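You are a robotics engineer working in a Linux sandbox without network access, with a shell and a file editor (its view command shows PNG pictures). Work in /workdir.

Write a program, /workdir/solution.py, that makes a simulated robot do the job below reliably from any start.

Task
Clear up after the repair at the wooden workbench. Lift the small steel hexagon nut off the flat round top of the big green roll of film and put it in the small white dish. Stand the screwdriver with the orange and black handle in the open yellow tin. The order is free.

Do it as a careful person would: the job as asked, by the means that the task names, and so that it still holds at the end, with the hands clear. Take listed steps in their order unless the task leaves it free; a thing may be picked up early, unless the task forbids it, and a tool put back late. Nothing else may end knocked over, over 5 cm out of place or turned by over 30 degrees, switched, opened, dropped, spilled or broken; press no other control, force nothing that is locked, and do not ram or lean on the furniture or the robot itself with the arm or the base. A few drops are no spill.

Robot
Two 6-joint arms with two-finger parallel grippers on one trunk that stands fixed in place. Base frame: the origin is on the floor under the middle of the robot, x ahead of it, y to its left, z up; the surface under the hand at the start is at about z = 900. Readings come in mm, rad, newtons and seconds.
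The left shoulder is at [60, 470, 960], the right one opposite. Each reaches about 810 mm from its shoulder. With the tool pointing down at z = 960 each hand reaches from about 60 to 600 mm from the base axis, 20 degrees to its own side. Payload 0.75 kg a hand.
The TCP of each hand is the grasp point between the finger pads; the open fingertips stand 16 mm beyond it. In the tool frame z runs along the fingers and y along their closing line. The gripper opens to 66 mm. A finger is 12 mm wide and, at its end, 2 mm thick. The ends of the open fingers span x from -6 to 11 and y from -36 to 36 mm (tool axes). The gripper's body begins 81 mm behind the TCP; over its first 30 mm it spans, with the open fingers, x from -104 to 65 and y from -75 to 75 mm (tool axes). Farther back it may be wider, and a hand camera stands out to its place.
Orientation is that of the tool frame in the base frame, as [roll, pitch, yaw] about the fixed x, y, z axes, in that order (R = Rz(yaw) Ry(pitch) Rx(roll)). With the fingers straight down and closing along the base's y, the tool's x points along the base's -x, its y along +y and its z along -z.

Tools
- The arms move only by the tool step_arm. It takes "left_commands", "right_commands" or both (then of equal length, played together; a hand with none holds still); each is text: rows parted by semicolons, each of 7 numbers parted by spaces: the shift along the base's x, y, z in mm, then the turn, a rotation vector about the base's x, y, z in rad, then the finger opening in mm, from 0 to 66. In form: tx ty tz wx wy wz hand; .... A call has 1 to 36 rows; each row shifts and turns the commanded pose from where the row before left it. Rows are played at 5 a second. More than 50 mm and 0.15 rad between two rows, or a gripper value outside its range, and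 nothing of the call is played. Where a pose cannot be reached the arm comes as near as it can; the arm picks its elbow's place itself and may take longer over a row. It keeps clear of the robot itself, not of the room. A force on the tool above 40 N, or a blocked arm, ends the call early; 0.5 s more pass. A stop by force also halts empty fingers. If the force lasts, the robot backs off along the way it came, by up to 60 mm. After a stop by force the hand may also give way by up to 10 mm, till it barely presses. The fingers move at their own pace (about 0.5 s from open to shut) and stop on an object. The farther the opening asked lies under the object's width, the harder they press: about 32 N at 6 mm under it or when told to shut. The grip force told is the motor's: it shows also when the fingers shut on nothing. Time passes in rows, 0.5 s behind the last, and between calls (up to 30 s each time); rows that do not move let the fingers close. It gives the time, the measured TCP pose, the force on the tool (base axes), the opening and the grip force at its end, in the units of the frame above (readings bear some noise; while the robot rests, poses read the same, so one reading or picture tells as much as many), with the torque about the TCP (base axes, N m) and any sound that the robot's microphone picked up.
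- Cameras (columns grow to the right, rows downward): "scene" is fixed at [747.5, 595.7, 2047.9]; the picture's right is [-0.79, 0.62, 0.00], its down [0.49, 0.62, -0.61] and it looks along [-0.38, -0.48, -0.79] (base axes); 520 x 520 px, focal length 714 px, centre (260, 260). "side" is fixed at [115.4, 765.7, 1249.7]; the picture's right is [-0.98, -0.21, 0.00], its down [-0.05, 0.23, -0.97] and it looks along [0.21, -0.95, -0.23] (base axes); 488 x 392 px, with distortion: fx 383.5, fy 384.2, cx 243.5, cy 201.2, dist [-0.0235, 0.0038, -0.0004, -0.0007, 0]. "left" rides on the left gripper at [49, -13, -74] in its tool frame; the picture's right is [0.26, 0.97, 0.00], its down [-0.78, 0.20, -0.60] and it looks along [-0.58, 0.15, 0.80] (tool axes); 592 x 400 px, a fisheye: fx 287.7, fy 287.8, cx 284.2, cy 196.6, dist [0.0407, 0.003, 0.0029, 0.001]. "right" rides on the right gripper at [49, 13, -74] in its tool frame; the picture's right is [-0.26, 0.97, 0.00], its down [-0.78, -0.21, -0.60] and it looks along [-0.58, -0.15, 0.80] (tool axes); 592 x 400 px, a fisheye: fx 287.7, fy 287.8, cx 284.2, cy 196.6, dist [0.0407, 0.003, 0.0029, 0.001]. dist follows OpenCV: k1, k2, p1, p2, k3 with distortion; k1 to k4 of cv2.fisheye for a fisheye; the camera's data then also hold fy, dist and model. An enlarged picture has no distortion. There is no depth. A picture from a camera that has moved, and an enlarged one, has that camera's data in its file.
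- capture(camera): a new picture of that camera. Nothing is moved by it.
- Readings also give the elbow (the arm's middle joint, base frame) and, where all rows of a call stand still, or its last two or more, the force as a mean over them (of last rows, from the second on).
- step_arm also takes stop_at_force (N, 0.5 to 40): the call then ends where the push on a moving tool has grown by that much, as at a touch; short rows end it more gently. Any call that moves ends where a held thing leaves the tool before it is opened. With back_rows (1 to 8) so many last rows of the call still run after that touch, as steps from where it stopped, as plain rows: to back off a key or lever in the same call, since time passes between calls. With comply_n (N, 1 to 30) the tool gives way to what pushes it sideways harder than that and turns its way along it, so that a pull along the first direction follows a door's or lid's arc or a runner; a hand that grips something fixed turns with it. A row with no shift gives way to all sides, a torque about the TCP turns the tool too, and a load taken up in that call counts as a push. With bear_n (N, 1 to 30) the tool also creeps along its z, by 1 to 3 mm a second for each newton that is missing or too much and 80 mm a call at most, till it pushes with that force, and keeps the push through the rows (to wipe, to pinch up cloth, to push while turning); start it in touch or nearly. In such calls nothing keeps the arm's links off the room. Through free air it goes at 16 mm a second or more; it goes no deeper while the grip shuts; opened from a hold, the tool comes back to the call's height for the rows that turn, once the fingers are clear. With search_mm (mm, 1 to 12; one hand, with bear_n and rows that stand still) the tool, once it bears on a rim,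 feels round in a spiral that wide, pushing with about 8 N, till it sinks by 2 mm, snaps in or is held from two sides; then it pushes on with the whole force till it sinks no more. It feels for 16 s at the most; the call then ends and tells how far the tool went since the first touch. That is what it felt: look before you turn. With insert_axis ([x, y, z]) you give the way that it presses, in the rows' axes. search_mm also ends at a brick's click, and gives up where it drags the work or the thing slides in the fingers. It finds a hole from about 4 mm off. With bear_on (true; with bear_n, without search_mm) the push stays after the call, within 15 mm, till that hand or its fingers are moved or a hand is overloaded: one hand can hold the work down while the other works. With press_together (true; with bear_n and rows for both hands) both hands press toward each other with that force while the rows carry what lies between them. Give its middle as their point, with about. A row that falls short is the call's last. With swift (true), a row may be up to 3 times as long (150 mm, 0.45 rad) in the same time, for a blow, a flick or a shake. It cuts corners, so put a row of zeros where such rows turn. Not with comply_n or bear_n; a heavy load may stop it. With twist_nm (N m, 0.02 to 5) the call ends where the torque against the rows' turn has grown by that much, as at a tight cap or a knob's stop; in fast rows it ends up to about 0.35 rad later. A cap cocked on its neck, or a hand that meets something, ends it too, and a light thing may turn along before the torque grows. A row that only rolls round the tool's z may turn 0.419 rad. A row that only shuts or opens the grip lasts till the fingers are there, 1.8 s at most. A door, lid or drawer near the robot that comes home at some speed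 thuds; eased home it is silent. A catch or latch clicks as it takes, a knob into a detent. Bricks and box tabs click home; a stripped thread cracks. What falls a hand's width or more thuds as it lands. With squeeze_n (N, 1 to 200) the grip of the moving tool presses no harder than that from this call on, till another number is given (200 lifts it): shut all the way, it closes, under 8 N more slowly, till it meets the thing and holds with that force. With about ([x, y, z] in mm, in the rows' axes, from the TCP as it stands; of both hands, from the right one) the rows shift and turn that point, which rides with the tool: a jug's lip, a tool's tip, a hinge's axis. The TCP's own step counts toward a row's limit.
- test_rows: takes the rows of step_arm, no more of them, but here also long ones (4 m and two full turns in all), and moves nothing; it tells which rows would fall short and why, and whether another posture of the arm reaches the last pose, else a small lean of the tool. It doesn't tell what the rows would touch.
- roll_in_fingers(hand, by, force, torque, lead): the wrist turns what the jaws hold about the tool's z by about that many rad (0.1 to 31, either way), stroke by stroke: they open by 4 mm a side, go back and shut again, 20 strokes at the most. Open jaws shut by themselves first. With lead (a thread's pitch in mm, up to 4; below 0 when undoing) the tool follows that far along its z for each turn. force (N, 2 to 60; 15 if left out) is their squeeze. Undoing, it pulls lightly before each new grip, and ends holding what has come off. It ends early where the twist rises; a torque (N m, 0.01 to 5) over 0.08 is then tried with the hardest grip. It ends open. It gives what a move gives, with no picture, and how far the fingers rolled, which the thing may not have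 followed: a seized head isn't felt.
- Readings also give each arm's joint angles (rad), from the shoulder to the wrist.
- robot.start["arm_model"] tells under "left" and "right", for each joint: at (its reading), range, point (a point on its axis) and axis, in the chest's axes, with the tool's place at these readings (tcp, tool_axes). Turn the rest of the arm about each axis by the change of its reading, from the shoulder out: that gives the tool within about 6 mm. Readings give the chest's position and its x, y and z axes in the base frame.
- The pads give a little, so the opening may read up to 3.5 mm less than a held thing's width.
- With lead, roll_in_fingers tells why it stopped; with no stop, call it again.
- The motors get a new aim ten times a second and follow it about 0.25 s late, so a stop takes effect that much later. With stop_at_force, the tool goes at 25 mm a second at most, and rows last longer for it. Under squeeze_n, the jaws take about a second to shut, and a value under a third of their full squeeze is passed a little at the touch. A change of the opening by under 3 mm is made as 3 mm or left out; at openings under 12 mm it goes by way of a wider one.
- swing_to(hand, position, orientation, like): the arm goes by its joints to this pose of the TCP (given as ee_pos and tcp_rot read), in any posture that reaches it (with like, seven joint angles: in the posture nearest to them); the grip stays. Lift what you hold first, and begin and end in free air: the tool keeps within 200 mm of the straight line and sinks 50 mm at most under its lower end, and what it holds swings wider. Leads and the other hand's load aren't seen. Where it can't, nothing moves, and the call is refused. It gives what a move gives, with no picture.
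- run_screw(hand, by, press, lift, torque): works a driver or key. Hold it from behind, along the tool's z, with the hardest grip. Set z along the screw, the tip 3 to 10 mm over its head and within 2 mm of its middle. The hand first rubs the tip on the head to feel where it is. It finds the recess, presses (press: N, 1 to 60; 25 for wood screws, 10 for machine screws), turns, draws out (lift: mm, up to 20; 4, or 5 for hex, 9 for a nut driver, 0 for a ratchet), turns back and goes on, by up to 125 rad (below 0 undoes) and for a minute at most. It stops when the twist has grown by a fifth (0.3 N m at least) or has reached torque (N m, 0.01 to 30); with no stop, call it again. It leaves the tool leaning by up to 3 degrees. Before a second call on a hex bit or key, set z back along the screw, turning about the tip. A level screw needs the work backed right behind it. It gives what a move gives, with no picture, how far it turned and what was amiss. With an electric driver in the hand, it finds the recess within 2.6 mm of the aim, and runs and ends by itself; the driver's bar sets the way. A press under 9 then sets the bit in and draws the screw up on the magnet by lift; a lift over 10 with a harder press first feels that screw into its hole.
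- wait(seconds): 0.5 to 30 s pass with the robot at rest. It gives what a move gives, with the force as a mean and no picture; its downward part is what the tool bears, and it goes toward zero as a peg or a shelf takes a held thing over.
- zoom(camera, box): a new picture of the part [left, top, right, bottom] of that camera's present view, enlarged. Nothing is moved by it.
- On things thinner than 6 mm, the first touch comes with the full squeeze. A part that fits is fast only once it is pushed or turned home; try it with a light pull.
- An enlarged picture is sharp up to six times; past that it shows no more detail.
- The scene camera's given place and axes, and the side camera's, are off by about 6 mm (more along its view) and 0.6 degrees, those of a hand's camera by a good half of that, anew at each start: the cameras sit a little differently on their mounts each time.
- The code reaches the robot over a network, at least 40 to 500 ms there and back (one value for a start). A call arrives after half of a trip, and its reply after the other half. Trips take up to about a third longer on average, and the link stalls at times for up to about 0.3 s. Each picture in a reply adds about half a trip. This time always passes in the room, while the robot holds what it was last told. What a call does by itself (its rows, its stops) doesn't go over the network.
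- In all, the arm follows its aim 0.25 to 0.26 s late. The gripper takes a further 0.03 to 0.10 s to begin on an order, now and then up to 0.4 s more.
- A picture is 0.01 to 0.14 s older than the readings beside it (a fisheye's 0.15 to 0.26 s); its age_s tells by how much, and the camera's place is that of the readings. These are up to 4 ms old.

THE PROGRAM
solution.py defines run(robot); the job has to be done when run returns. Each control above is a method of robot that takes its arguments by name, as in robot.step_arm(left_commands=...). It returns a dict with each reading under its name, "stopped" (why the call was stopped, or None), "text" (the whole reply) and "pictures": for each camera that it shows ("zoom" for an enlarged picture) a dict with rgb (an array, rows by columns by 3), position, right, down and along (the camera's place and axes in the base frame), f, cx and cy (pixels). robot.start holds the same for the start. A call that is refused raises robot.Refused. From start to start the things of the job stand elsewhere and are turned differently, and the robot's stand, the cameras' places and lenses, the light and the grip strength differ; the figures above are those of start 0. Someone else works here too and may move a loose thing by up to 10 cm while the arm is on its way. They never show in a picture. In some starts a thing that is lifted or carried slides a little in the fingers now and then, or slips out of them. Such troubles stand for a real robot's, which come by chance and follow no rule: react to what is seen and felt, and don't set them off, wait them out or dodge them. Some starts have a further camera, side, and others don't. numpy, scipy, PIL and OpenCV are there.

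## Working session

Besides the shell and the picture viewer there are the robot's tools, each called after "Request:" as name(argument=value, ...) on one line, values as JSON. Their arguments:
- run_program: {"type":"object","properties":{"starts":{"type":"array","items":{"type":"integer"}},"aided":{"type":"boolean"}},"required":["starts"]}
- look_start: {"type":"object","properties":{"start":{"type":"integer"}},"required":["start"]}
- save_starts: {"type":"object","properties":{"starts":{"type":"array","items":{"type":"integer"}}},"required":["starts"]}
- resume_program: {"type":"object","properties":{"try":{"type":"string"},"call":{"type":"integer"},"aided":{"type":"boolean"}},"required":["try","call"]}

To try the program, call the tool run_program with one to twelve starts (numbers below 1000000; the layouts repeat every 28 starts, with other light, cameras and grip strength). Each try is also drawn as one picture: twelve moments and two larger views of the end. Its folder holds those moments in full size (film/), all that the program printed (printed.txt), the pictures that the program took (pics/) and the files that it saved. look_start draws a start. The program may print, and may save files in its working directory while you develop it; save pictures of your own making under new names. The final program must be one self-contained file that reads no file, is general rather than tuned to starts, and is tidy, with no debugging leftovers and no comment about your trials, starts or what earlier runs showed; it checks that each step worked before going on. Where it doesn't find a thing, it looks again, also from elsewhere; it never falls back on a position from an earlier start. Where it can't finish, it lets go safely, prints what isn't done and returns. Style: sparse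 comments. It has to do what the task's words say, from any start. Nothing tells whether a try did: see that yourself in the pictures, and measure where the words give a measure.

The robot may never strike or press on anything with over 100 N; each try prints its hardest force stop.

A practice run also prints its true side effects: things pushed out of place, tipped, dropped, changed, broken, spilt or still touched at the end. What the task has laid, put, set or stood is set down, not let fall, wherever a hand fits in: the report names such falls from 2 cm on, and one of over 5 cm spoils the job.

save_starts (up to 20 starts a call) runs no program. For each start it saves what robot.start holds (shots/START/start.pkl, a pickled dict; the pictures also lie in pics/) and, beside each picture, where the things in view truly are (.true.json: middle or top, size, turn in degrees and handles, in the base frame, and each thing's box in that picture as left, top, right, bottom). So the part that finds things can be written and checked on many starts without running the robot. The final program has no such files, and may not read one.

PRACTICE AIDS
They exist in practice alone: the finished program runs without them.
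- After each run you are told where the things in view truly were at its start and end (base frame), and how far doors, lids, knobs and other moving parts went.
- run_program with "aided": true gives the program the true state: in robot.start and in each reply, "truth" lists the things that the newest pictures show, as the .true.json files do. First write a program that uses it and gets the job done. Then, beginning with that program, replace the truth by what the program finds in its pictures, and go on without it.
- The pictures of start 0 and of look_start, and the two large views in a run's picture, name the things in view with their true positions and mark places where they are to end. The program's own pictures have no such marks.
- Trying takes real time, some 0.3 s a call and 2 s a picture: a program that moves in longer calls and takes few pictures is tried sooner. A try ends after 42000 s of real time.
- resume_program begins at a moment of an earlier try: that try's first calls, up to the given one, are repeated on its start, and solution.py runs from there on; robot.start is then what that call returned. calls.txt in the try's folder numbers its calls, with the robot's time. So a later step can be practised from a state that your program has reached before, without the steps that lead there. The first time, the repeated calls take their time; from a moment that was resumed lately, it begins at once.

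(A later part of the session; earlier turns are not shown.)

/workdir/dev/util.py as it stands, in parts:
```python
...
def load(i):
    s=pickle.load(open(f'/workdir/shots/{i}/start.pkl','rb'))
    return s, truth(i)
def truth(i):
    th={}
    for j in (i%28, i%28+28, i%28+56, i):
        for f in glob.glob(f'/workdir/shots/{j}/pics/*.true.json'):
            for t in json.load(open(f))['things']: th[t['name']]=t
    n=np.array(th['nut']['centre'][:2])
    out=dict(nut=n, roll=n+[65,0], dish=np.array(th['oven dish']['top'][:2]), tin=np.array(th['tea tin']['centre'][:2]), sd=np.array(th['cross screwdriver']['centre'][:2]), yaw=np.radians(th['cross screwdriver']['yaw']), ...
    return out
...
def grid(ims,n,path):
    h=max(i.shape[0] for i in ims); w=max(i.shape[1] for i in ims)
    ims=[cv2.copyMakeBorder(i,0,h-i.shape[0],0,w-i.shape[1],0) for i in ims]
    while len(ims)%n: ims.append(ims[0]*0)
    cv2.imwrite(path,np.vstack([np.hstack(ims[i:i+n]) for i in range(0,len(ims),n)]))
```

```bash
cd /workdir; ls runs/003_start0 runs/003_start0/*/; head -c 7500 runs/003_start0/printed.txt
```

```text
runs/003_start0:
calls.txt
film
film.png
pics
printed.txt
solution.py

runs/003_start0/film/:
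00_0s.png
01_6s.png
02_11s.png
03_17s.png
04_22s.png
05_28s.png
06_28s.png
07_33s.png
08_38s.png
09_44s.png
10_44s.png
11_46s.png

runs/003_start0/pics/:
000_left.json
000_left.png
000_right.json
000_right.png
000_scene.json
000_scene.png
000_side.json
000_side.png
034_left.json
034_left.png
035_zoom.json
035_zoom.png
036_zoom.json
036_zoom.png
041_left.json
041_left.png
043_left.json
043_left.png
046_left.json
046_left.png
049_scene.json
049_scene.png
050_side.json
050_side.png
051_right.json
051_right.png
['Refused', 'start']
--- a
clock: 0.9
left_ee_pos: [253.1, 142.5, 1192.3]
left_tcp_rot: [3.133, -0.006, 3.141]
left_contact_force: [-0.6, -0.4, 0.4]
left_mean force: [0.09, 0.3, -0.8]
left_moment: [-0.08, -0.12, 0.04]
left_gripper_width: 66.0
left_grip_force: 0.0
left_joint angles: [1.038, 0.22, 0.0, 0.819, 0.0, 2.114, 1.037]
left_elbow: [123.0, 363.0, 1240.0]
right_ee_pos: [300.2, -470.2, 1158.7]
right_tcp_rot: [3.14, -0.005, 3.136]
right_contact_force: [-1.8, 0.7, -1.3]
right_mean force: [-1.31, 0.47, -1.15]
right_moment: [-0.08, 0.07, -0.04]
right_gripper_width: 66.0
right_grip_force: 0.0
right_joint angles: [-0.002, -0.337, 0.0, 1.583, 0.003, 1.901, 0.002]
right_elbow: [16.9, -470.2, 1263.2]
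left joints allow a turn about the tool's z of: [4.014, -1.92]
chest position: [-0.0, 0.1, 960.0]
chest axes: [[1.0, 0.0, 0.0], [0.0, 1.0, 0.0], [0.0, 0.0, 1.0]]
keys ['stopped', 'text', 'clock', 'pictures'] {}
b 2.5 [371.5, 206.4, 1192.5] [3.14, -0.005, -3.14] [-15.5, 12.4, -18.2] 66.0 0.1 None []
c 3.6 [372.5, 205.7, 1191.4] [3.14, -0.005, 3.142] [5.8, -5.7, 11.0] 66.0 0.1 None []
c 4.7 [372.5, 205.7, 1191.2] [3.14, -0.005, -3.14] [5.4, -4.1, 9.6] 66.0 0.0 None []
d 5.9 [373.1, 206.2, 1191.7] [3.142, -0.003, 3.142] [-6.5, 4.4, -4.4] 66.0 0.1 None []
d 7.0 [373.2, 206.2, 1191.7] [3.142, -0.003, 3.142] [-10.8, 8.4, -10.4] 66.0 0.1 None []
d 8.1 [374.1, 206.4, 1191.9] [-3.14, -0.002, 3.141] [-13.8, 10.1, -14.3] 66.0 0.1 None []
d 9.2 [376.2, 205.5, 1191.7] [-3.14, 0.0, 3.141] [-17.3, 12.5, -18.4] 66.0 0.1 None []
d 10.2 [378.4, 205.0, 1190.0] [-3.138, 0.002, 3.141] [5.5, -5.3, 10.5] 66.0 0.0 None []
d 11.3 [378.6, 205.0, 1189.8] [-3.138, 0.0, 3.141] [5.4, -5.6, 9.3] 66.0 0.0 None []
e 12.4 [379.5, 204.2, 1185.8] [3.14, -0.005, 3.142] [10.5, -7.8, 11.1] 66.0 0.0 None []
e 13.4 [379.8, 202.6, 1180.2] [3.131, -0.016, 3.141] [18.3, -13.8, 16.2] 66.0 0.1 None []
e 14.5 [378.3, 202.8, 1179.0] [3.128, -0.019, -3.141] [19.5, -15.4, 17.7] 66.0 0.0 None []
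e 15.6 [376.7, 202.6, 1178.9] [3.128, -0.019, -3.141] [20.4, -15.0, 17.2] 66.0 0.0 None []
e 16.7 [374.9, 202.5, 1178.7] [3.128, -0.019, -3.141] [18.8, -14.6, 18.1] 66.0 0.0 None []
e 17.8 [372.1, 203.2, 1179.1] [3.128, -0.017, -3.141] [19.7, -15.6, 17.1] 66.0 0.0 None []
f 18.8 [371.9, 203.1, 1177.3] [3.128, -0.019, 3.142] [17.9, -14.1, 15.4] 66.0 0.0 None []
f 19.9 [372.2, 202.6, 1175.3] [3.128, -0.019, 3.142] [18.6, -15.0, 16.8] 66.0 0.1 None []
f 21.1 [372.4, 202.2, 1172.8] [3.128, -0.019, 3.142] [18.6, -14.7, 16.7] 66.0 0.1 None []
f 22.1 [371.7, 202.8, 1172.0] [3.128, -0.019, 3.142] [18.7, -15.5, 16.2] 66.0 0.0 None []
f 23.2 [371.9, 202.4, 1169.7] [3.128, -0.017, 3.141] [18.9, -15.2, 16.2] 66.0 0.0 None []
f 24.3 [372.3, 202.3, 1167.6] [3.128, -0.019, 3.142] [18.2, -14.6, 15.4] 66.0 0.2 None []
g 25.4 [372.2, 202.3, 1167.5] [3.128, -0.017, -3.141] [12.5, -9.6, 6.7] 66.0 0.0 None []
g 26.4 [370.6, 203.3, 1172.1] [3.129, -0.016, 3.142] [-2.3, 2.9, -9.1] 66.0 0.1 None []
g 27.5 [369.2, 204.2, 1176.0] [3.133, -0.012, 3.141] [-4.0, 5.0, -10.2] 66.0 0.2 None []
g 28.6 [368.4, 204.7, 1179.5] [3.136, -0.009, -3.142] [-7.5, 7.1, -12.9] 66.0 0.1 None []
g 29.7 [367.0, 206.1, 1185.7] [3.142, -0.002, 3.141] [-12.1, 9.8, -14.3] 66.0 0.1 None []
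g 30.8 [365.7, 207.0, 1190.7] [-3.137, 0.005, -3.141] [-15.3, 13.0, -18.0] 66.0 0.1 None []
--- cap
taken
keys ['stopped', 'text', 'taken', 'pictures'] {'left': {'position': array([ 317.9,  196.1, 1263.1]), 'right': array([-0.2562,  0.9665, -0.0071]), 'down': array([0.7733, 0.2094, 0.5985]), 'along': array([ 0.58  ,  0.1478, -0.8011]), 'f': 287.7, 'cx': 284.2, 'cy': 196.6, 'fy': 287.8, 'dist': array([0.0407, 0.003 , 0.0029, 0.001 ]), 'model': 'fisheye', 'age_s': 0.186, 'rgb': (400, 592, 3)}}
--- zoom
1.94 times; it has an f, cx and cy of its own
keys ['stopped', 'text', '1.94 times; it has an f, cx and cy of its own', 'pictures'] {'zoom': {'position': array([ 317.9,  196. , 1263.1]), 'right': array([-0.2562,  0.9666, -0.0073]), 'down': array([0.7732, 0.2094, 0.5985]), 'along': array([ 0.5801,  0.1477, -0.801 ]), 'f': 559.1, 'cx': 293.8, 'cy': 334.7, 'age_s': 0.169, 'rgb': (592, 592, 3)}}
--- zoom
4.33 times; it has an f, cx and cy of its own
keys ['stopped', 'text', '4.33 times; it has an f, cx and cy of its own', 'pictures'] {'zoom': {'position': array([ 747.5,  595.7, 2047.9]), 'right': array([-0.7873,  0.6166,  0.    ]), 'down': array([ 0.4888,  0.6241, -0.6095]), 'along': array([-0.3758, -0.4799, -0.7927]), 'f': 3095.5, 'cx': 260.0, 'cy': -520.0, 'age_s': 0.036, 'rgb': (520, 520, 3)}}
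--- test
left hand would fall short: row 1 (row 1: joint 5 at its end (1 is at the shoulder); short by 381.0 mm and 0.0 rad; no clear posture reaches the last pose from here)
keys ['stopped', 'text', 'pictures'] []
--- wait
clock: 34.1
left_ee_pos: [365.7, 206.7, 1190.9]
left_tcp_rot: [-3.137, 0.005, -3.141]
left_contact_force: [-11.3, 9.8, -13.8]
left_mean force: [-11.71, 11.01, -13.77]
left_moment: [-0.18, -0.21, -0.05]
left_gripper_width: 66.0
left_grip_force: 0.1
left_joint angles: [0.71, 0.321, 0.0, 0.667, 0.002, 2.145, 0.71]
left_elbow: [175.1, 371.0, 1226.1]
right_ee_pos: [300.4, -470.2, 1158.5]
right_tcp_rot: [3.138, -0.005, 3.136]
right_contact_force: [1.3, 0.9, 2.2]
right_mean force: [2.3, 0.43, 2.14]
right_moment: [-0.03, -0.05, -0.02]
right_gripper_width: 66.0
right_grip_force: 0.0
right_joint angles: [-0.003, -0.337, 0.0, 1.583, 0.003, 1.901, 0.002]
right_elbow: [16.9, -470.2, 1263.2]
chest position: [-0.0, 0.1, 960.0]
chest axes: [[1.0, 0.0, 0.0], [0.0, 1.0, 0.0], [0.0, 0.0, 1.0]]
keys ['stopped', 'text', 'clock', 'pictures'] []
grip 35.6 [365.6, 206.8, 1190.9] [-3.137, 0.003, -3.141] [-14.9, 11.9, -17.6] 40.1 0.1 None []
grip 37.6 [365.5, 206.8, 1190.9] [-3.138, 0.002, -3.142] [-15.2, 13.5, -16.4] 20.1 0.1 None []
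grip 39.7 [366.0, 206.3, 1191.1] [-3.136, 0.004, -3.142] [-15.4, 13.0, -18.3] 0.0 24.7 None []
--- swing
clock: 44.1
left_ee_pos: [366.1, 206.2, 1191.4]
left_tcp_rot: [-3.136, 0.005, 3.142]
left_contact_force: [-11.4, 10.5, -13.1]
left_moment: [-0.21, -0.18, -0.02]
left_gripper_width: 0.0
left_grip_force: 24.6
left_joint angles: [0.71, 0.328, 0.0, 0.656, 0.002, 2.152, 0.71]
left_elbow: [175.8, 370.0, 1224.9]
right_ee_pos: [401.1, -250.3, 1096.2]
right_tcp_rot: [-3.14, 1.555, -2.639]
right_contact_force: [4.0, 0.2, 6.5]
right_moment: [-0.24, 0.27, 0.12]
right_gripper_width: 66.0
right_grip_force: 0.1
right_joint angles: [0.641, -0.344, 0.0, 2.489, 0.258, -0.571, -0.218]
right_elbow: [24.1, -497.0, 1262.9]
chest position: [-0.0, 0.1, 960.0]
chest axes: [[1.0, 0.0, 0.0], [0.0, 1.0, 0.0], [0.0, 0.0, 1.0]]
keys ['stopped', 'text', 'clock', 'pictures'] []
```

```bash
cd /workdir/dev; python3 - <<'E'
from util import *
d='../runs/003_start0/pics/'
grid([cv2.imread(d+f) for f in ['035_zoom.png','036_zoom.png','049_scene.png','041_left.png','043_left.png','046_left.png','050_side.png','051_right.png']],3,'m1.png')
E
```

```text
(no output)
```

View /workdir/dev/m1.png

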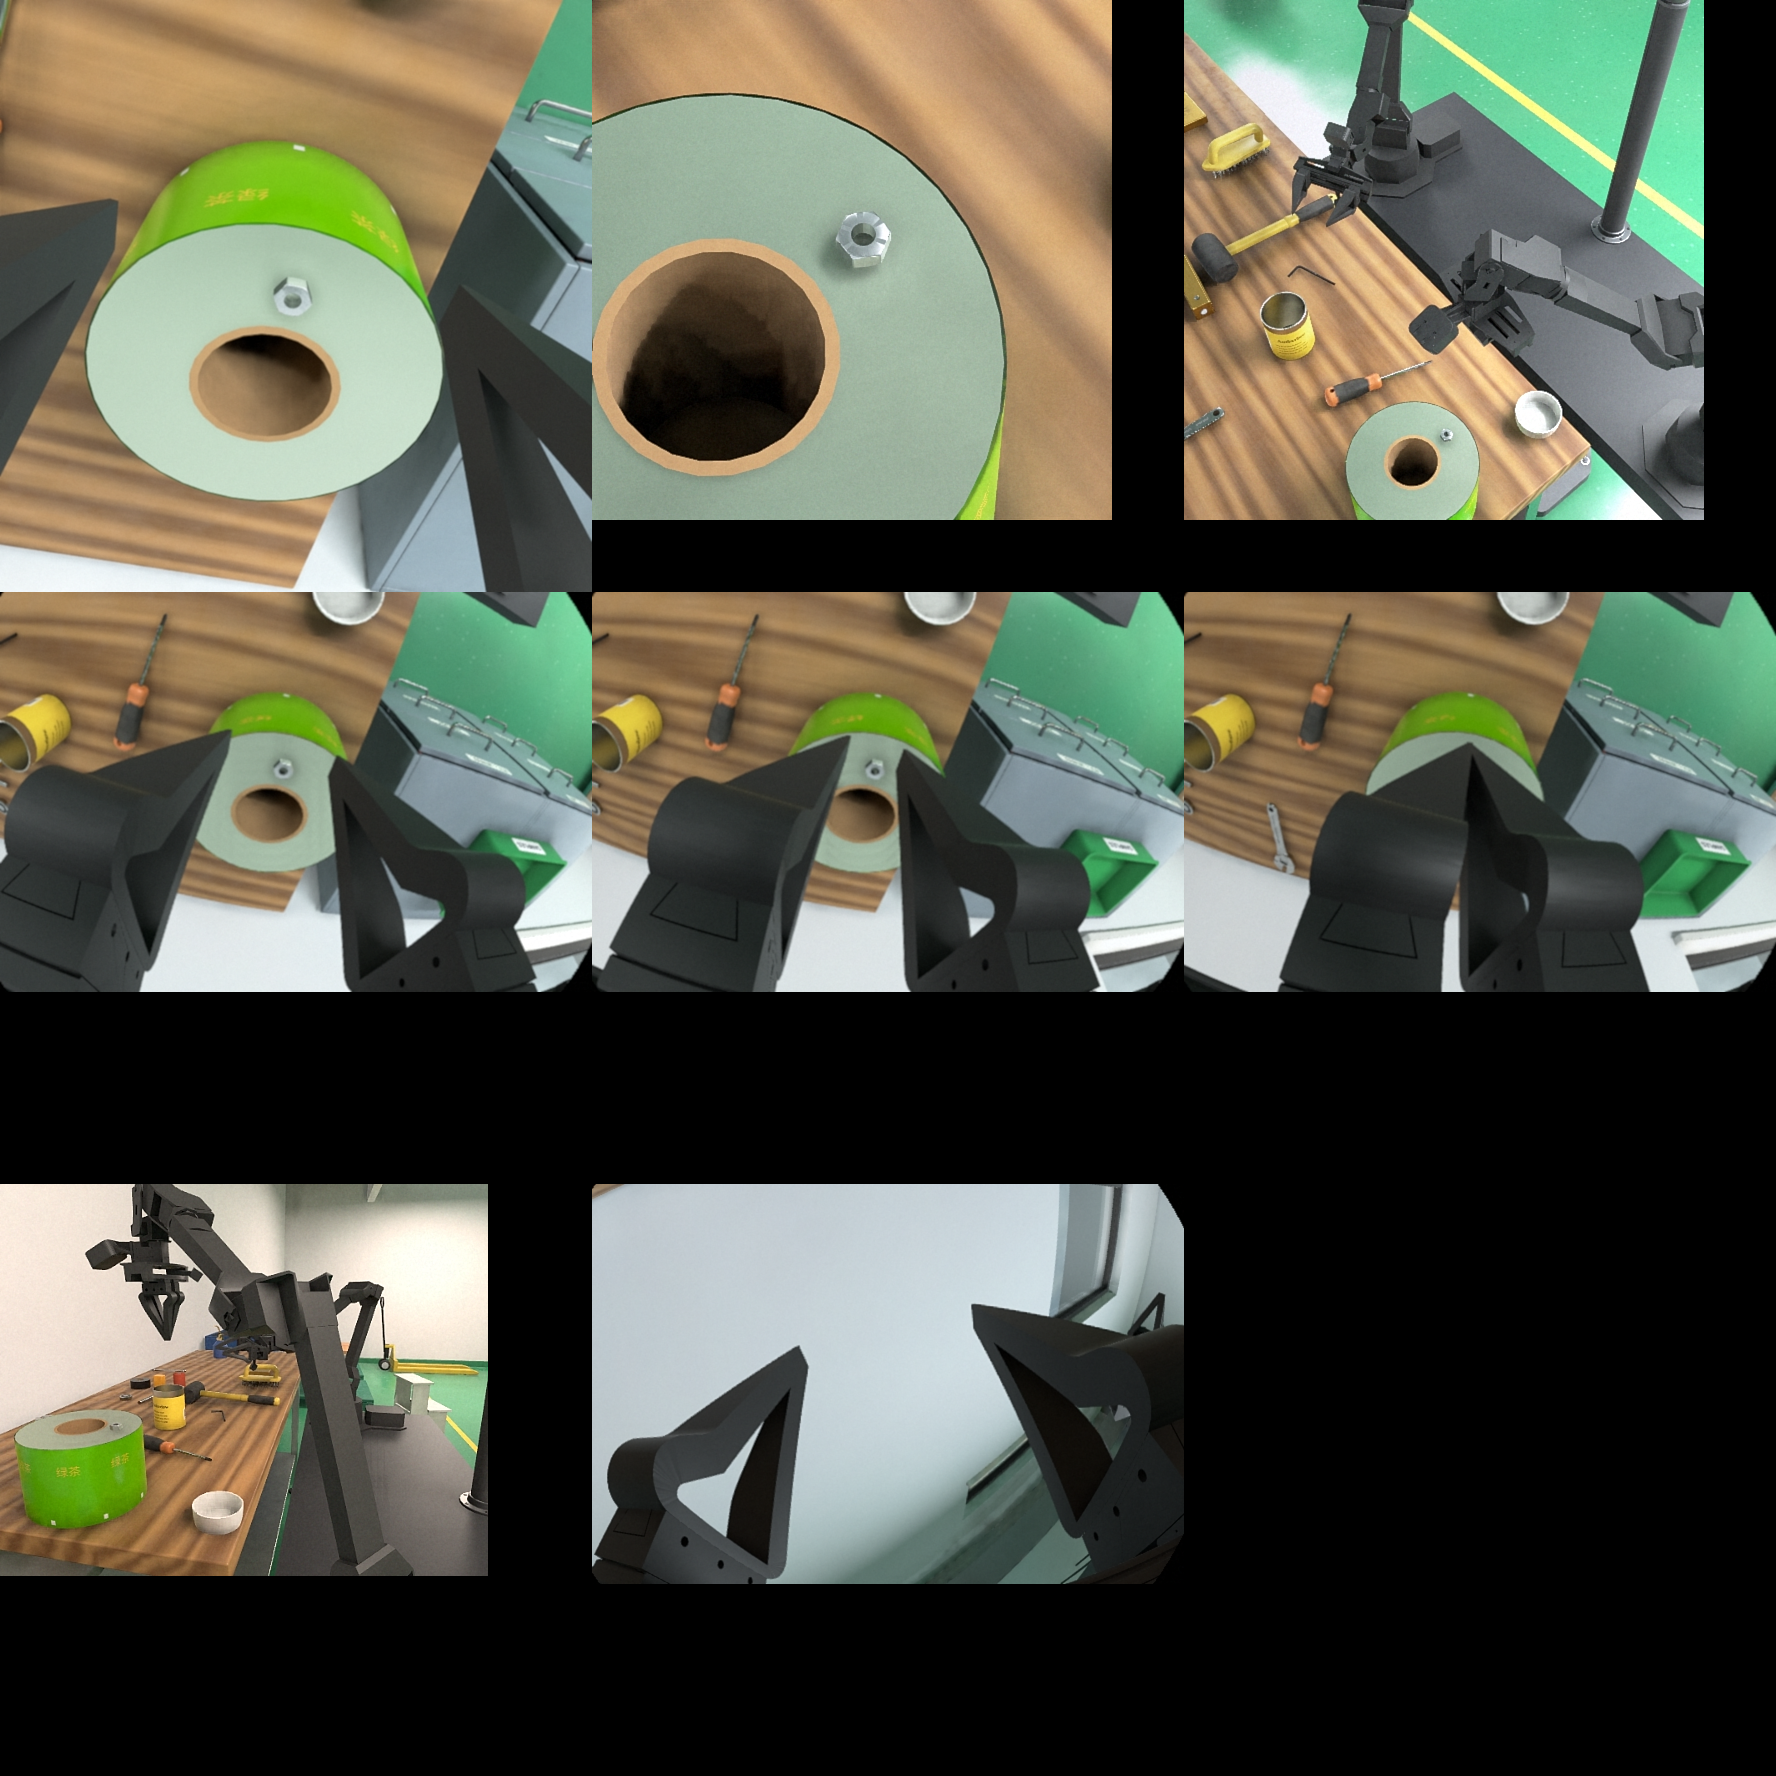

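```bash
cd /workdir
cat > dev/kin.py <<'E'
import numpy as np
from scipy.spatial.transform import Rotation as Rot
def rz(a): c,s=np.cos(a),np.sin(a); return np.array([[c,-s,0],[s,c,0],[0,0,1.]])
def ry(a): c,s=np.cos(a),np.sin(a); return np.array([[c,0,s],[0,1.,0],[-s,0,c]])
L1,L2,L3,OFF=305.94,300.,199.7,np.arctan2(60,300)
SH={'left':np.array([60,470,960.]),'right':np.array([60,-470,960.])}
LO=np.array([-3.054,-1.815,.25,-3.054,-1.833,-3.054]); HI=np.array([3.054,1.222,3.107,3.054,2.199,3.054])
def q6(r,side):
    q=np.array(r[side+'_joint angles'])[[0,1,3,4,5,6]]
    return q*([-1,1,1,-1,1,-1] if side=='left' else 1)
def q7(q,side):
    q=q*([-1,1,1,-1,1,-1] if side=='left' else 1)
    return [float(v) for v in np.insert(q,2,0)]
def pose(r,side): return np.array(r[side+'_ee_pos']),Rot.from_euler('xyz',r[side+'_tcp_rot']).as_matrix()
def fk(q,side):
    A=rz(q[0]); E=SH[side]+A@ry(q[1]+OFF)[:,2]*L1; B=A@ry(q[1]+q[2]); W=E+B[:,2]*L2
    R=B@rz(q[3])@ry(q[4])@rz(q[5]); return W+R[:,2]*L3,R
def iks(p,R,side):
    w=p-R[:,2]*L3-SH[side]; d=np.linalg.norm(w)
    if d>=L1+L2-.5: return []
    q0=np.arctan2(w[1],w[0]); b=np.arccos((d*d-L1*L1-L2*L2)/(2*L1*L2))
    up=np.arctan2(np.hypot(w[0],w[1]),w[2])-np.arctan2(L2*np.sin(b),L1+L2*np.cos(b))
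    M=(rz(q0)@ry(up+b)).T@R; out=[]
    for s in (1,-1):
        out.append(np.array([q0,up-OFF,b+OFF,np.arctan2(s*M[1,2],s*M[0,2]),s*np.arccos(np.clip(M[2,2],-1,1)),np.arctan2(s*M[2,1],-s*M[2,0])]))
    return out
def ik(p,R,side,near):
    o=iks(p,R,side)
    return min(o,key=lambda q:np.abs(q-near).sum()) if o else None
def jac(q,side):
    p,R=fk(q,side); J=np.zeros((6,6))
    for j in range(6):
        d=np.zeros(6); d[j]=1e-5; p2,R2=fk(q+d,side)
        J[:3,j]=(p2-p)/1e-5/1000; J[3:,j]=Rot.from_matrix(R2@R.T).as_rotvec()/1e-5
    return J
def toolR(az,tilt,spin=0): return rz(az)@ry(np.pi-tilt)@rz(spin)
E
cat dev/kin.py > solution.py; cat >> solution.py <<'E'
import pickle
def run(robot):
    log=[]
    side='right'
    for p0,R0 in [(np.array([480,-60,1120.]),toolR(.8,.3)),(np.array([400,-200,1080.]),toolR(.6,0))]:
        r=robot.swing_to(hand=side,position=list(p0),orientation=list(Rot.from_matrix(R0).as_euler('xyz')))
        log.append(('swing',p0.copy(),R0.copy(),r))
        p,R=p0.copy(),R0.copy()
        def go(tag,d,w=(0,0,0)):
            nonlocal p,R
            r=robot.step_arm(right_commands=' '.join('%.5f'%v for v in [*d,*w,66]))
            p=p+d; R=Rot.from_rotvec(w).as_matrix()@R
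            log.append((tag,p.copy(),R.copy(),r))
        go('rest',np.zeros(3));go('rest',np.zeros(3))
        q=ik(p,R,side,q6(r,side))
        for j in range(6):
            for s,n in ((1,6),(-1,8),(1,2)):
                for k in range(n):
                    q[j]+=s*(0.006 if j<3 else 0.012)
                    p2,R2=fk(q,side); go(f'j{j}',p2-p,Rot.from_matrix(R2@R.T).as_rotvec())
    pickle.dump(log,open('log.pkl','wb'))
E
```

```text
(no output)
```

Request:
run_program(starts=[0])

```text
start 0: the program crashed; ended at 0 s after 1 calls; force stops 0; side effects: none; picture: runs/004_start0/film.png
truly, at the start (base frame, mm): nut middle [452.0, 230.0, 1034.0], turned -90.0 degrees; oven dish top [271.0, 257.0, 904.0], turned 19.0 degrees; cross screwdriver middle [442.0, 27.0, 915.0], turned 166.0 degrees; tea tin middle [522.0, -147.0, 952.0], turned 51.0 degrees; scrubbing brush middle [367.0, -650.0, 942.0], turned 0.0 degrees; drying dish middle [271.0, 257.0, 915.0], turned 19.0 degrees; rubber mallet middle [417.0, -400.0, 929.0], turned 0.0 degrees; hex key middle [417.0, -250.0, 902.0], turned -70.0 degrees; film roll middle [517.0, 230.0, 965.0], turned -90.0 degrees; seal jaw middle [617.0, -370.0, 920.0], turned -96.0 degrees; pull wheel middle [650.0, -540.0, 930.0], turned -96.0 degrees
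truly, at the end (base frame, mm): nut middle [452.0, 230.0, 1034.0], turned -90.0 degrees; oven dish top [271.0, 257.0, 904.0], turned 19.0 degrees; cross screwdriver middle [442.0, 27.0, 915.0], turned 166.0 degrees; tea tin middle [522.0, -147.0, 952.0], turned 51.0 degrees; scrubbing brush middle [367.0, -650.0, 942.0], turned 0.0 degrees; drying dish middle [271.0, 257.0, 915.0], turned 19.0 degrees; rubber mallet middle [417.0, -400.0, 929.0], turned 0.0 degrees; hex key middle [417.0, -250.0, 902.0], turned -70.0 degrees; film roll middle [517.0, 230.0, 965.0], turned -90.0 degrees; seal jaw middle [617.0, -370.0, 920.0], turned -96.0 degrees; pull wheel middle [650.0, -540.0, 930.0], turned -96.0 degrees
Traceback (most recent call last):
  File "solution.py", line 42, in run
    r=robot.swing_to(hand=side,position=list(p0),orientation=list(Rot.from_matrix(R0).as_euler('xyz')))
Refused: it found no way there; nothing moved
```

```bash
cd /workdir; sed -i 's/(np.array(\[480,-60,1120.\]),toolR(.8,.3))/(np.array([460,-80,1060.]),toolR(.8,.35))/; s/(np.array(\[400,-200,1080.\]),toolR(.6,0))/(np.array([340,-200,1000.]),toolR(.6,0))/' solution.py; grep -n "for p0" solution.py
```

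```text
41:    for p0,R0 in [(np.array([460,-80,1060.]),toolR(.8,.35)),(np.array([340,-200,1000.]),toolR(.6,0))]:
```

Request:
run_program(starts=[0])

```text
start 0: the program ran to its end; ended at 217 s after 198 calls; force stops 0; side effects: none; picture: runs/005_start0/film.png
truly, at the start (base frame, mm): nut middle [452.0, 230.0, 1034.0], turned -90.0 degrees; oven dish top [271.0, 257.0, 904.0], turned 19.0 degrees; cross screwdriver middle [442.0, 27.0, 915.0], turned 166.0 degrees; tea tin middle [522.0, -147.0, 952.0], turned 51.0 degrees; scrubbing brush middle [367.0, -650.0, 942.0], turned 0.0 degrees; drying dish middle [271.0, 257.0, 915.0], turned 19.0 degrees; rubber mallet middle [417.0, -400.0, 929.0], turned 0.0 degrees; hex key middle [417.0, -250.0, 902.0], turned -70.0 degrees; film roll middle [517.0, 230.0, 965.0], turned -90.0 degrees; seal jaw middle [617.0, -370.0, 920.0], turned -96.0 degrees; pull wheel middle [650.0, -540.0, 930.0], turned -96.0 degrees
truly, at the end (base frame, mm): nut middle [452.0, 230.0, 1034.0], turned -90.0 degrees; oven dish top [271.0, 257.0, 904.0], turned 19.0 degrees; cross screwdriver middle [442.0, 27.0, 915.0], turned 166.0 degrees; tea tin middle [550.0, -57.0, 952.0], turned 46.0 degrees; hex key middle [417.0, -250.0, 902.0], turned -70.0 degrees; rubber mallet middle [417.0, -400.0, 929.0], turned 0.0 degrees; drying dish middle [271.0, 257.0, 915.0], turned 19.0 degrees; seal jaw middle [617.0, -370.0, 920.0], turned -96.0 degrees; film roll middle [517.0, 230.0, 965.0], turned -90.0 degrees; cartridge heater middle [696.0, -376.0, 906.0], turned -96.0 degrees
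```

```bash
cd /workdir/dev; python3 - <<'E'
from kin import *
import pickle
np.set_printoptions(precision=1,suppress=True,linewidth=200)
log=pickle.load(open('../runs/005_start0/log.pkl','rb'))
for tag,p,R,r in log[:99]:
    q=q6(r,'right'); qc=ik(p,R,'right',q); pm,Rm=pose(r,'right'); qm=ik(pm,Rm,'right',q)
    tau=jac(q,'right').T@np.r_[r['right_contact_force'],r['right_moment']]
    print(tag,((q-qc)*1000).round().astype(int),'fk',fk(q,'right')[0]-pm,'dp',pm-p,'tau',tau)
E
```

```text
swing [-3  7 10 -1  9  5] fk [ 0.3  0.1 -0.4] dp [-0.9 -3.2 -7.7] tau [-0.3  2.8  6.4 -0.2  5.   0. ]
rest [-3  9  7 -1  7  5] fk [ 0.5  0.3 -0.5] dp [-0.4 -2.7 -7.5] tau [-0.3  1.7  5.4 -0.1  4.6  0. ]
rest [-3  9  5 -1  7  5] fk [0.6 0.3 0.1] dp [-0.3 -2.5 -7.4] tau [-0.3  1.8  5.1 -0.1  4.3  0. ]
j0 [-4  9  3 -1  7  3] fk [ 0.9 -0.1  0.2] dp [ 0.  -2.3 -6.7] tau [-0.2  2.4  5.9 -0.2  4.5  0. ]
j0 [-3 11  0 -2  9  1] fk [ 0.5  0.  -0.4] dp [ 0.4 -2.  -6.3] tau [-0.3 -0.7  0.7 -0.1  1.2  0. ]
j0 [-5 11  0 -1  9  1] fk [ 0.7 -0.1 -0.3] dp [ 0.8 -2.5 -6.4] tau [-0.6  1.6  4.6 -0.2  3.7  0. ]
j0 [-4 11  0 -1  9  1] fk [ 0.3  0.2 -0.5] dp [ 0.9 -2.4 -6.2] tau [ 0.1  1.   4.  -0.   3.5  0. ]
j0 [-5 11  0 -1  9  1] fk [ 0.4 -0.3 -0.3] dp [ 1.2 -2.2 -6.4] tau [-1.   0.1  1.9 -0.5  2.  -0. ]
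j0 [-4 11  0 -1  9  1] fk [-0.   0.2 -0.3] dp [ 1.2 -2.3 -6.4] tau [-0.4  1.6  4.6 -0.2  3.7  0. ]
j0 [ 2 12 -2  1  7  0] fk [0.2 0.6 0. ] dp [-1.2  0.4 -6.4] tau [ 0.6 -1.3 -0.3  0.1  0.5  0. ]
j0 [ 1 12 -2  1  7 -4] fk [0.4 0.2 0.4] dp [-1.   0.4 -6.8] tau [ 0.6 -1.6 -0.7  0.2  0.3 -0. ]
j0 [ 0 12 -2  1  7 -4] fk [ 0.6 -0.1  0.5] dp [-0.8  0.3 -6.9] tau [ 0.4 -1.3 -0.9  0.1  0.   0.1]
j0 [ 1 12 -2  3  7 -4] fk [0.3 0.  0.7] dp [-1.2  0.8 -7.1] tau [ 0.7 -1.7 -0.9  0.2  0.1 -0.1]
j0 [ 2 14  0  3  7 -4] fk [ 0.   0.3 -0.9] dp [-1.4  0.9 -7.3] tau [ 0.3 -1.3 -0.8  0.1  0.  -0. ]
j0 [ 2 14  0 -1  6 -4] fk [ 0.7 -0.2 -0.6] dp [-1.3  1.  -7.6] tau [-0.3  0.3  1.7  0.   1.6 -0. ]
j0 [ 1 14  0 -2  6 -4] fk [ 0.6 -0.5 -0.5] dp [-0.7  0.7 -7.7] tau [ 0.6 -2.5 -2.5  0.1 -1.1  0. ]
j0 [ 4 14  0 -2  6 -2] fk [ 0.1  0.1 -0.3] dp [-1.4  1.3 -7.9] tau [ 0.6 -1.4 -0.6  0.1  0.3 -0.1]
j0 [-2 14  0 -2  6 -2] fk [ 0.1  0.1 -0.1] dp [ 1.  -1.1 -8.1] tau [-0.1  1.5  4.2 -0.2  3.3  0. ]
j0 [-5 14 -2 -1  7  0] fk [0.2 0.  0.2] dp [ 2.  -2.  -7.7] tau [-0.2  3.1  6.5 -0.2  4.7  0. ]
j1 [-5 10 -2 -1  2  0] fk [ 0.4  0.  -0.9] dp [ 2.2 -1.6 -4. ] tau [-0.6 -2.2 -1.3 -0.3  0.   0. ]
j1 [-5 13  2 -1  6 -4] fk [ 0.4 -0.2 -1.2] dp [ 1.4 -2.2 -7.1] tau [-0.9  2.4  5.8 -0.4  4.4  0. ]
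j1 [-3 14  0 -1  7 -2] fk [ 0.4  0.2 -1.2] dp [ 0.7 -1.7 -7. ] tau [-0.7  3.   6.5 -0.3  4.7 -0.1]
j1 [-3  8  3 -1  2 -2] fk [ 0.6 -0.  -0.1] dp [ 0.5 -1.5 -5.6] tau [-0.4 -2.9 -2.9 -0.2 -1.1 -0.1]
j1 [-3  3  5 -1  1 -2] fk [ 0.2 -0.2 -0.3] dp [ 0.5 -1.6 -3.2] tau [-0.1 -3.3 -2.3 -0.1 -0.3 -0. ]
j1 [-3  6 10 -1  1 -2] fk [ 0.5 -0.2 -0.1] dp [-0.2 -2.1 -6.8] tau [-0.6  2.5  5.5 -0.2  3.9 -0. ]
j1 [-3 12  7 -1  6 -2] fk [ 0.7 -0.1 -0.1] dp [-0.5 -2.1 -9.4] tau [ 0.3  2.4  5.8 -0.   4.3 -0. ]
j1 [-3 18  7 -1  4 -2] fk [ 0.9 -0.2 -0.3] dp [ -0.   -1.5 -12.5] tau [-0.6  1.   2.  -0.3  1.4 -0.1]
j1 [-1 24  9  1  1 -2] fk [-0.2  0.4  0. ] dp [  0.7  -0.4 -16.7] tau [ 0.1 -0.2 -1.2 -0.1 -1.1 -0. ]
j1 [-1 30  9 -1  2 -2] fk [-0.   0.4 -0.1] dp [  1.   -0.4 -20. ] tau [-0.7  2.3  1.8 -0.2  0.4 -0. ]
j1 [-1 36  9 -2  2 -2] fk [-0.1  0.3 -1. ] dp [  1.6  -0.1 -22.4] tau [-0.7  3.5  3.8 -0.2  1.7 -0. ]
j1 [-1 42  5 -2  2 -2] fk [ 0.2 -0.  -0.5] dp [  2.2   1.1 -24.9] tau [-0.2 -0.6 -4.4  0.1 -3.8  0. ]
j1 [-1 46  2 -2  7 -2] fk [0.3 0.2 0.2] dp [  2.    0.8 -27.1] tau [-0.3  3.6  2.7 -0.   0.6 -0. ]
j1 [-1 51  0 -2  7 -2] fk [ 0.3  0.2 -0.3] dp [  2.7   1.5 -28.6] tau [-0.8  0.1 -4.3 -0.2 -4.2 -0. ]
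j1 [-1 43  5 -2  1 -2] fk [ 0.1 -0.1 -0.2] dp [  2.5   1.4 -25.7] tau [-0.2 -1.2 -5.3  0.  -4.4 -0. ]
j1 [-1 37  5  1  1 -2] fk [ 0.3  0.1 -0.4] dp [  1.5   1.3 -22.1] tau [ 0.2  2.7  2.  -0.   0.5 -0. ]
j2 [-1 37  1 -1  1 -2] fk [ 0.3 -0.2 -1. ] dp [  2.2   1.7 -20.1] tau [-0.   1.3 -0.9  0.1 -1.7  0. ]
j2 [-1 37  7 -1 -3 -2] fk [ 0.6 -0.2 -0.6] dp [  1.7   1.5 -22.3] tau [-0.5  0.7 -1.3 -0.2 -1.7  0. ]
j2 [-1 37  1 -1  4 -2] fk [ 0.3 -0.1 -0.7] dp [  1.6   1.  -20.5] tau [ 0.2  0.6 -2.1  0.2 -2.4  0. ]
j2 [-1 35  4 -1 -1 -2] fk [ 0.6 -0.1  0.3] dp [  1.5   1.2 -21.1] tau [-0.5 -2.  -5.5 -0.1 -4.1  0. ]
j2 [-1 35  1 -2 -1 -2] fk [ 0.4 -0.2 -0.1] dp [  2.1   1.5 -19.6] tau [-0.4 -2.1 -5.3 -0.1 -4.  -0. ]
j2 [-1 35 -5  1  6 -2] fk [ 0.6 -0.1  0.2] dp [  1.2   1.5 -18.1] tau [ 0.1  0.1 -1.7 -0.  -1.9 -0. ]
j2 [-1 35  3 -1  2 -2] fk [ 0.5 -0.3 -0.5] dp [  1.2   1.1 -20. ] tau [-0.2 -1.4 -4.   0.  -3.  -0. ]
j2 [-1 35  4 -1  6 -2] fk [ 0.5 -0.4 -0.6] dp [  0.6   0.5 -20.6] tau [-0.1  3.4  4.1  0.   2.  -0. ]
j2 [-1 33  5 -1  6 -2] fk [ 0.3 -0.5 -0.2] dp [  0.7   0.5 -20.3] tau [0.1 3.3 4.2 0.2 2.2 0. ]
j2 [ 1 33 -2 -1  9 -2] fk [-0.2  1.   0.5] dp [  0.8   0.3 -18.7] tau [-0.1  2.9  4.   0.1  2.3  0. ]
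j2 [ 1 33  4 -2  7 -2] fk [-0.1  0.6 -0.1] dp [  0.6   0.2 -20.1] tau [-0.3  1.1  0.2  0.  -0.3  0. ]
j2 [ 1 33  9 -2 -1 -2] fk [-0.   0.6 -0.1] dp [  1.1   0.8 -21.5] tau [-0.1 -1.3 -3.7  0.  -2.8  0. ]
j2 [ 1 33  4 -2  6 -2] fk [-0.   0.5 -0.4] dp [  0.7   0.5 -19.9] tau [0.5 3.  4.  0.3 2.2 0. ]
j2 [ 1 33  7 -2  7 -2] fk [-0.1  0.7 -0.9] dp [  0.4  -0.  -20.6] tau [-0.1  3.   3.8  0.   2.2  0. ]
j2 [ 1 32  6 -1  1 -2] fk [-0.   0.5 -0.3] dp [  1.    1.  -19.8] tau [-0.1  2.6  2.4 -0.1  0.9  0. ]
j2 [ 1 33  5  1 -1 -2] fk [-0.2  0.8 -0.2] dp [  1.3   1.4 -20. ] tau [-0.  -2.1 -5.4 -0.1 -4.  -0. ]
j3 [ 1 32  9  1  1 -2] fk [-0.4  0.2 -0.5] dp [  0.7   1.3 -20.6] tau [ 0.5 -2.1 -4.9  0.1 -3.5 -0. ]
j3 [-1 32  9 -7 -1 -2] fk [ 0.5 -0.2 -0.7] dp [  2.    0.  -20.4] tau [-0.1 -2.  -5.2 -0.1 -3.9 -0. ]
j3 [-1 32  7 -5  1 -2] fk [ 0.2 -0.2 -0.6] dp [  1.9   0.2 -19.9] tau [-0.2 -1.8 -5.  -0.1 -3.8 -0. ]
j3 [-1 32  9 -5  4 -2] fk [ 0.2 -0.1 -1.3] dp [  1.3  -0.4 -20.1] tau [ 0.1  0.3 -0.7 -0.1 -0.7 -0. ]
j3 [-1 32  9 -5  1 -2] fk [ 0.5 -0.1 -1.3] dp [  1.5  -0.  -20. ] tau [ 0.2  0.1 -1.6 -0.  -1.4 -0. ]
j3 [-1 30  9 -6  1 -2] fk [ 0.2 -0.3 -0.3] dp [  1.8  -0.1 -19.9] tau [-0.2 -0.9 -2.4 -0.1 -1.7 -0. ]
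j3 [-1 30  7  6  4 -2] fk [0.2 0.1 0.1] dp [ -0.    1.  -19.5] tau [0.4 3.7 4.6 0.1 2.4 0. ]
j3 [-1 30  7  9  4 -4] fk [ 0.4 -0.1 -0.4] dp [ -0.7   1.6 -19. ] tau [0.3 3.2 3.3 0.1 1.5 0.1]
j3 [-1 30  7 -2  4  0] fk [ 0.4 -0.4 -0.3] dp [  0.8   0.3 -19.2] tau [-0.2  1.1  0.6 -0.  -0.  -0.1]
j3 [-1 30  2  0  6  0] fk [ 0.2 -0.2 -0.5] dp [  1.    0.7 -17.3] tau [0.3 3.9 4.8 0.1 2.6 0. ]
j3 [-1 30  2  3  4  0] fk [ 0.3 -0.2 -0.7] dp [  0.7   1.4 -17. ] tau [-0.  -2.3 -4.7  0.2 -3.2  0. ]
j3 [-1 30 10  3 -1  0] fk [ 0.3 -0.2 -1.1] dp [  0.6   1.2 -19.2] tau [-0.4 -0.8 -2.6  0.  -2.1  0. ]
j3 [-1 30 10  6 -1  0] fk [ 0.3 -0.3 -0.9] dp [  0.2   1.7 -19.4] tau [ 0.1  0.4 -1.4  0.2 -1.7  0. ]
j3 [-1 28 10  4 -1  0] fk [ 0.5 -0.4  0.1] dp [  0.1   1.4 -19.3] tau [ 0.1  0.5 -0.6  0.2 -0.9  0. ]
j3 [-1 28 10 -8  1  0] fk [ 0.1 -0.4 -0.2] dp [  1.9  -0.5 -19.1] tau [-0.3  1.4  0.8 -0.2 -0.2 -0. ]
j3 [ 1 28  9 -6 -3  0] fk [-0.2  0.6  0.1] dp [  1.8   0.2 -18.8] tau [ 0.3 -1.6 -3.9 -0.  -2.9 -0. ]
j4 [ 1 28  9 -4 -8  0] fk [-0.3  0.6  0.1] dp [  2.3   1.1 -18.4] tau [ 0.  -0.7 -2.2 -0.1 -2.  -0. ]
j4 [-1 28 12 -2 -6  0] fk [ 0.6 -0.4 -0.3] dp [  1.3   1.  -19.1] tau [ 0.7  1.3  0.7  0.1 -0.2 -0. ]
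j4 [-1 28 10  1 -1  0] fk [ 0.3  0.  -0.5] dp [  0.7   0.5 -18.4] tau [ 0.2  2.2  2.  -0.   0.7 -0. ]
j4 [-1 28  9 -2 -7  0] fk [ 0.4 -0.3 -0.3] dp [  1.9   1.3 -17.8] tau [-0.2  0.1 -1.1  0.  -1.3  0. ]
j4 [-1 28  9 -2 -2  0] fk [ 0.5 -0.1 -0.3] dp [  1.1   0.4 -18. ] tau [ 0.3  2.2  2.7 -0.   1.3 -0.1]
j4 [-1 28  9 -1 -5  0] fk [ 0.4 -0.1 -0.8] dp [  1.4   1.  -17.4] tau [ 0.   0.1 -1.4 -0.1 -1.6 -0. ]
j4 [-1 26  5 -1  2  0] fk [ 0.4 -0.   0.5] dp [  0.8   0.3 -16.5] tau [-0.6 -2.3 -4.  -0.  -2.5  0.1]
j4 [-1 26  5 -2 10  0] fk [ 0.3 -0.2  0.3] dp [ -0.1  -0.7 -16.8] tau [-0.4  2.1  2.5 -0.   1.6 -0. ]
j4 [ 1 26  0 -2 13  0] fk [-0.1  0.7 -0.1] dp [ -0.2  -0.7 -15. ] tau [-0.5  3.2  5.  -0.1  3.3 -0.1]
j4 [ 1 26 -2 -1  8  0] fk [-0.   0.3  0.4] dp [  0.5   0.7 -14.5] tau [ 0.4 -2.2 -3.6  0.3 -2.2  0. ]
j4 [ 1 26 -2  1 15  0] fk [-0.   0.4  0.5] dp [ -0.8  -0.  -15.1] tau [ 0.2  2.2  3.8 -0.   2.7 -0. ]
j4 [ 1 26 -2 -1 16  0] fk [-0.   0.5  0.1] dp [ -0.6  -0.5 -14.9] tau [0.6 2.2 3.7 0.4 2.7 0.1]
j4 [ 1 26 -2 -1 14  0] fk [ 0.2  0.4 -0. ] dp [ -0.5  -0.2 -14.7] tau [0.4 2.3 4.1 0.2 3.1 0. ]
j4 [ 1 26 -5 -1 14  0] fk [ 0.   0.4 -0.2] dp [ -0.    0.2 -13.6] tau [ 0.2  1.   2.  -0.   1.6 -0. ]
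j4 [ 1 26 -4  1  4  0] fk [-0.  0. -0.] dp [  1.    2.  -13.3] tau [ 0.3 -0.2 -0.4 -0.  -0.4  0. ]
j4 [ 1 26  5  1 -8  0] fk [0.  0.3 0.5] dp [  1.6   2.4 -16.3] tau [-0.1 -1.9 -4.4 -0.1 -3.5  0. ]
j5 [ 1 26  7  1 -1 -9] fk [-0.2  0.2 -0.2] dp [  0.7   1.4 -16.8] tau [ 0.1  2.7  3.6 -0.1  2.  -0.1]
j5 [ 1 26  5  1 -1 -9] fk [-0.1  0.5  0.4] dp [  0.8   1.3 -16.6] tau [ 0.1 -1.6 -3.3  0.1 -2.2 -0. ]
j5 [ 1 26  7  1 -1 -7] fk [-0.3  0.3 -0.3] dp [  0.8   1.3 -16.7] tau [-0.1 -1.2 -2.9 -0.  -2.1 -0. ]
j5 [-1 26  7  1 -1 -5] fk [ 0.4 -0.4 -0.3] dp [  0.8   1.2 -16.7] tau [-0.  -1.5 -3.5  0.1 -2.6 -0. ]
j5 [ -1  26   7   1  -1 -12] fk [ 0.4 -0.3 -0.2] dp [  0.8   1.1 -16.8] tau [-0.2 -1.7 -3.5 -0.2 -2.3 -0.1]
j5 [-1 26  7  1 -1 -4] fk [ 0.5 -0.3 -0.1] dp [  0.7   1.1 -16.9] tau [ 0.5 -1.3 -3.3  0.2 -2.4  0. ]
j5 [-1 26  2  1  7  1] fk [ 0.3 -0.  -0.6] dp [  0.4   0.3 -15.1] tau [0.2 1.3 2.1 0.2 1.4 0. ]
j5 [-1 26  2  1  6  6] fk [ 0.  -0.1 -0.7] dp [  0.8   0.5 -14.9] tau [-0.5 -1.  -2.1 -0.1 -1.3  0. ]
j5 [-1 25  0  1  7  2] fk [0.4 0.1 0.1] dp [  0.4   0.3 -14.5] tau [0.2 2.2 3.1 0.1 1.9 0.1]
j5 [-1 25  2  1  2  9] fk [ 0.4 -0.  -0.4] dp [  0.9   0.9 -14.4] tau [-0.1 -1.9 -3.6  0.1 -2.4  0.1]
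j5 [-1 25  2 -1  4  2] fk [ 0.6 -0.4 -0.4] dp [  0.7   0.7 -14.5] tau [-0.3  1.1  1.6 -0.2  0.8  0. ]
j5 [-1 25 -2 -1  7  8] fk [ 0.7 -0.3  0. ] dp [  0.6   0.6 -13.7] tau [-0.   3.2  5.2  0.1  3.3  0.1]
j5 [-1 25 -2 -1  7  1] fk [ 0.7 -0.3 -0.2] dp [  0.6   0.6 -13.5] tau [-0.2  2.7  4.4 -0.1  2.8  0. ]
j5 [-1 25 -4 -1  7  8] fk [ 0.9 -0.1  0.3] dp [  0.6   0.6 -13.3] tau [0.3 2.3 4.2 0.2 2.7 0.1]
j5 [-1 25 -4  1  7 -4] fk [ 0.8 -0.1  0.2] dp [  0.4   0.9 -13.1] tau [ 0.4  1.4  2.5  0.1  1.7 -0. ]
j5 [-1 25 -4  1  7 -2] fk [ 0.7 -0.1  0.1] dp [  0.5   0.9 -13. ] tau [-0.3  1.1  2.1 -0.1  1.4 -0. ]
```

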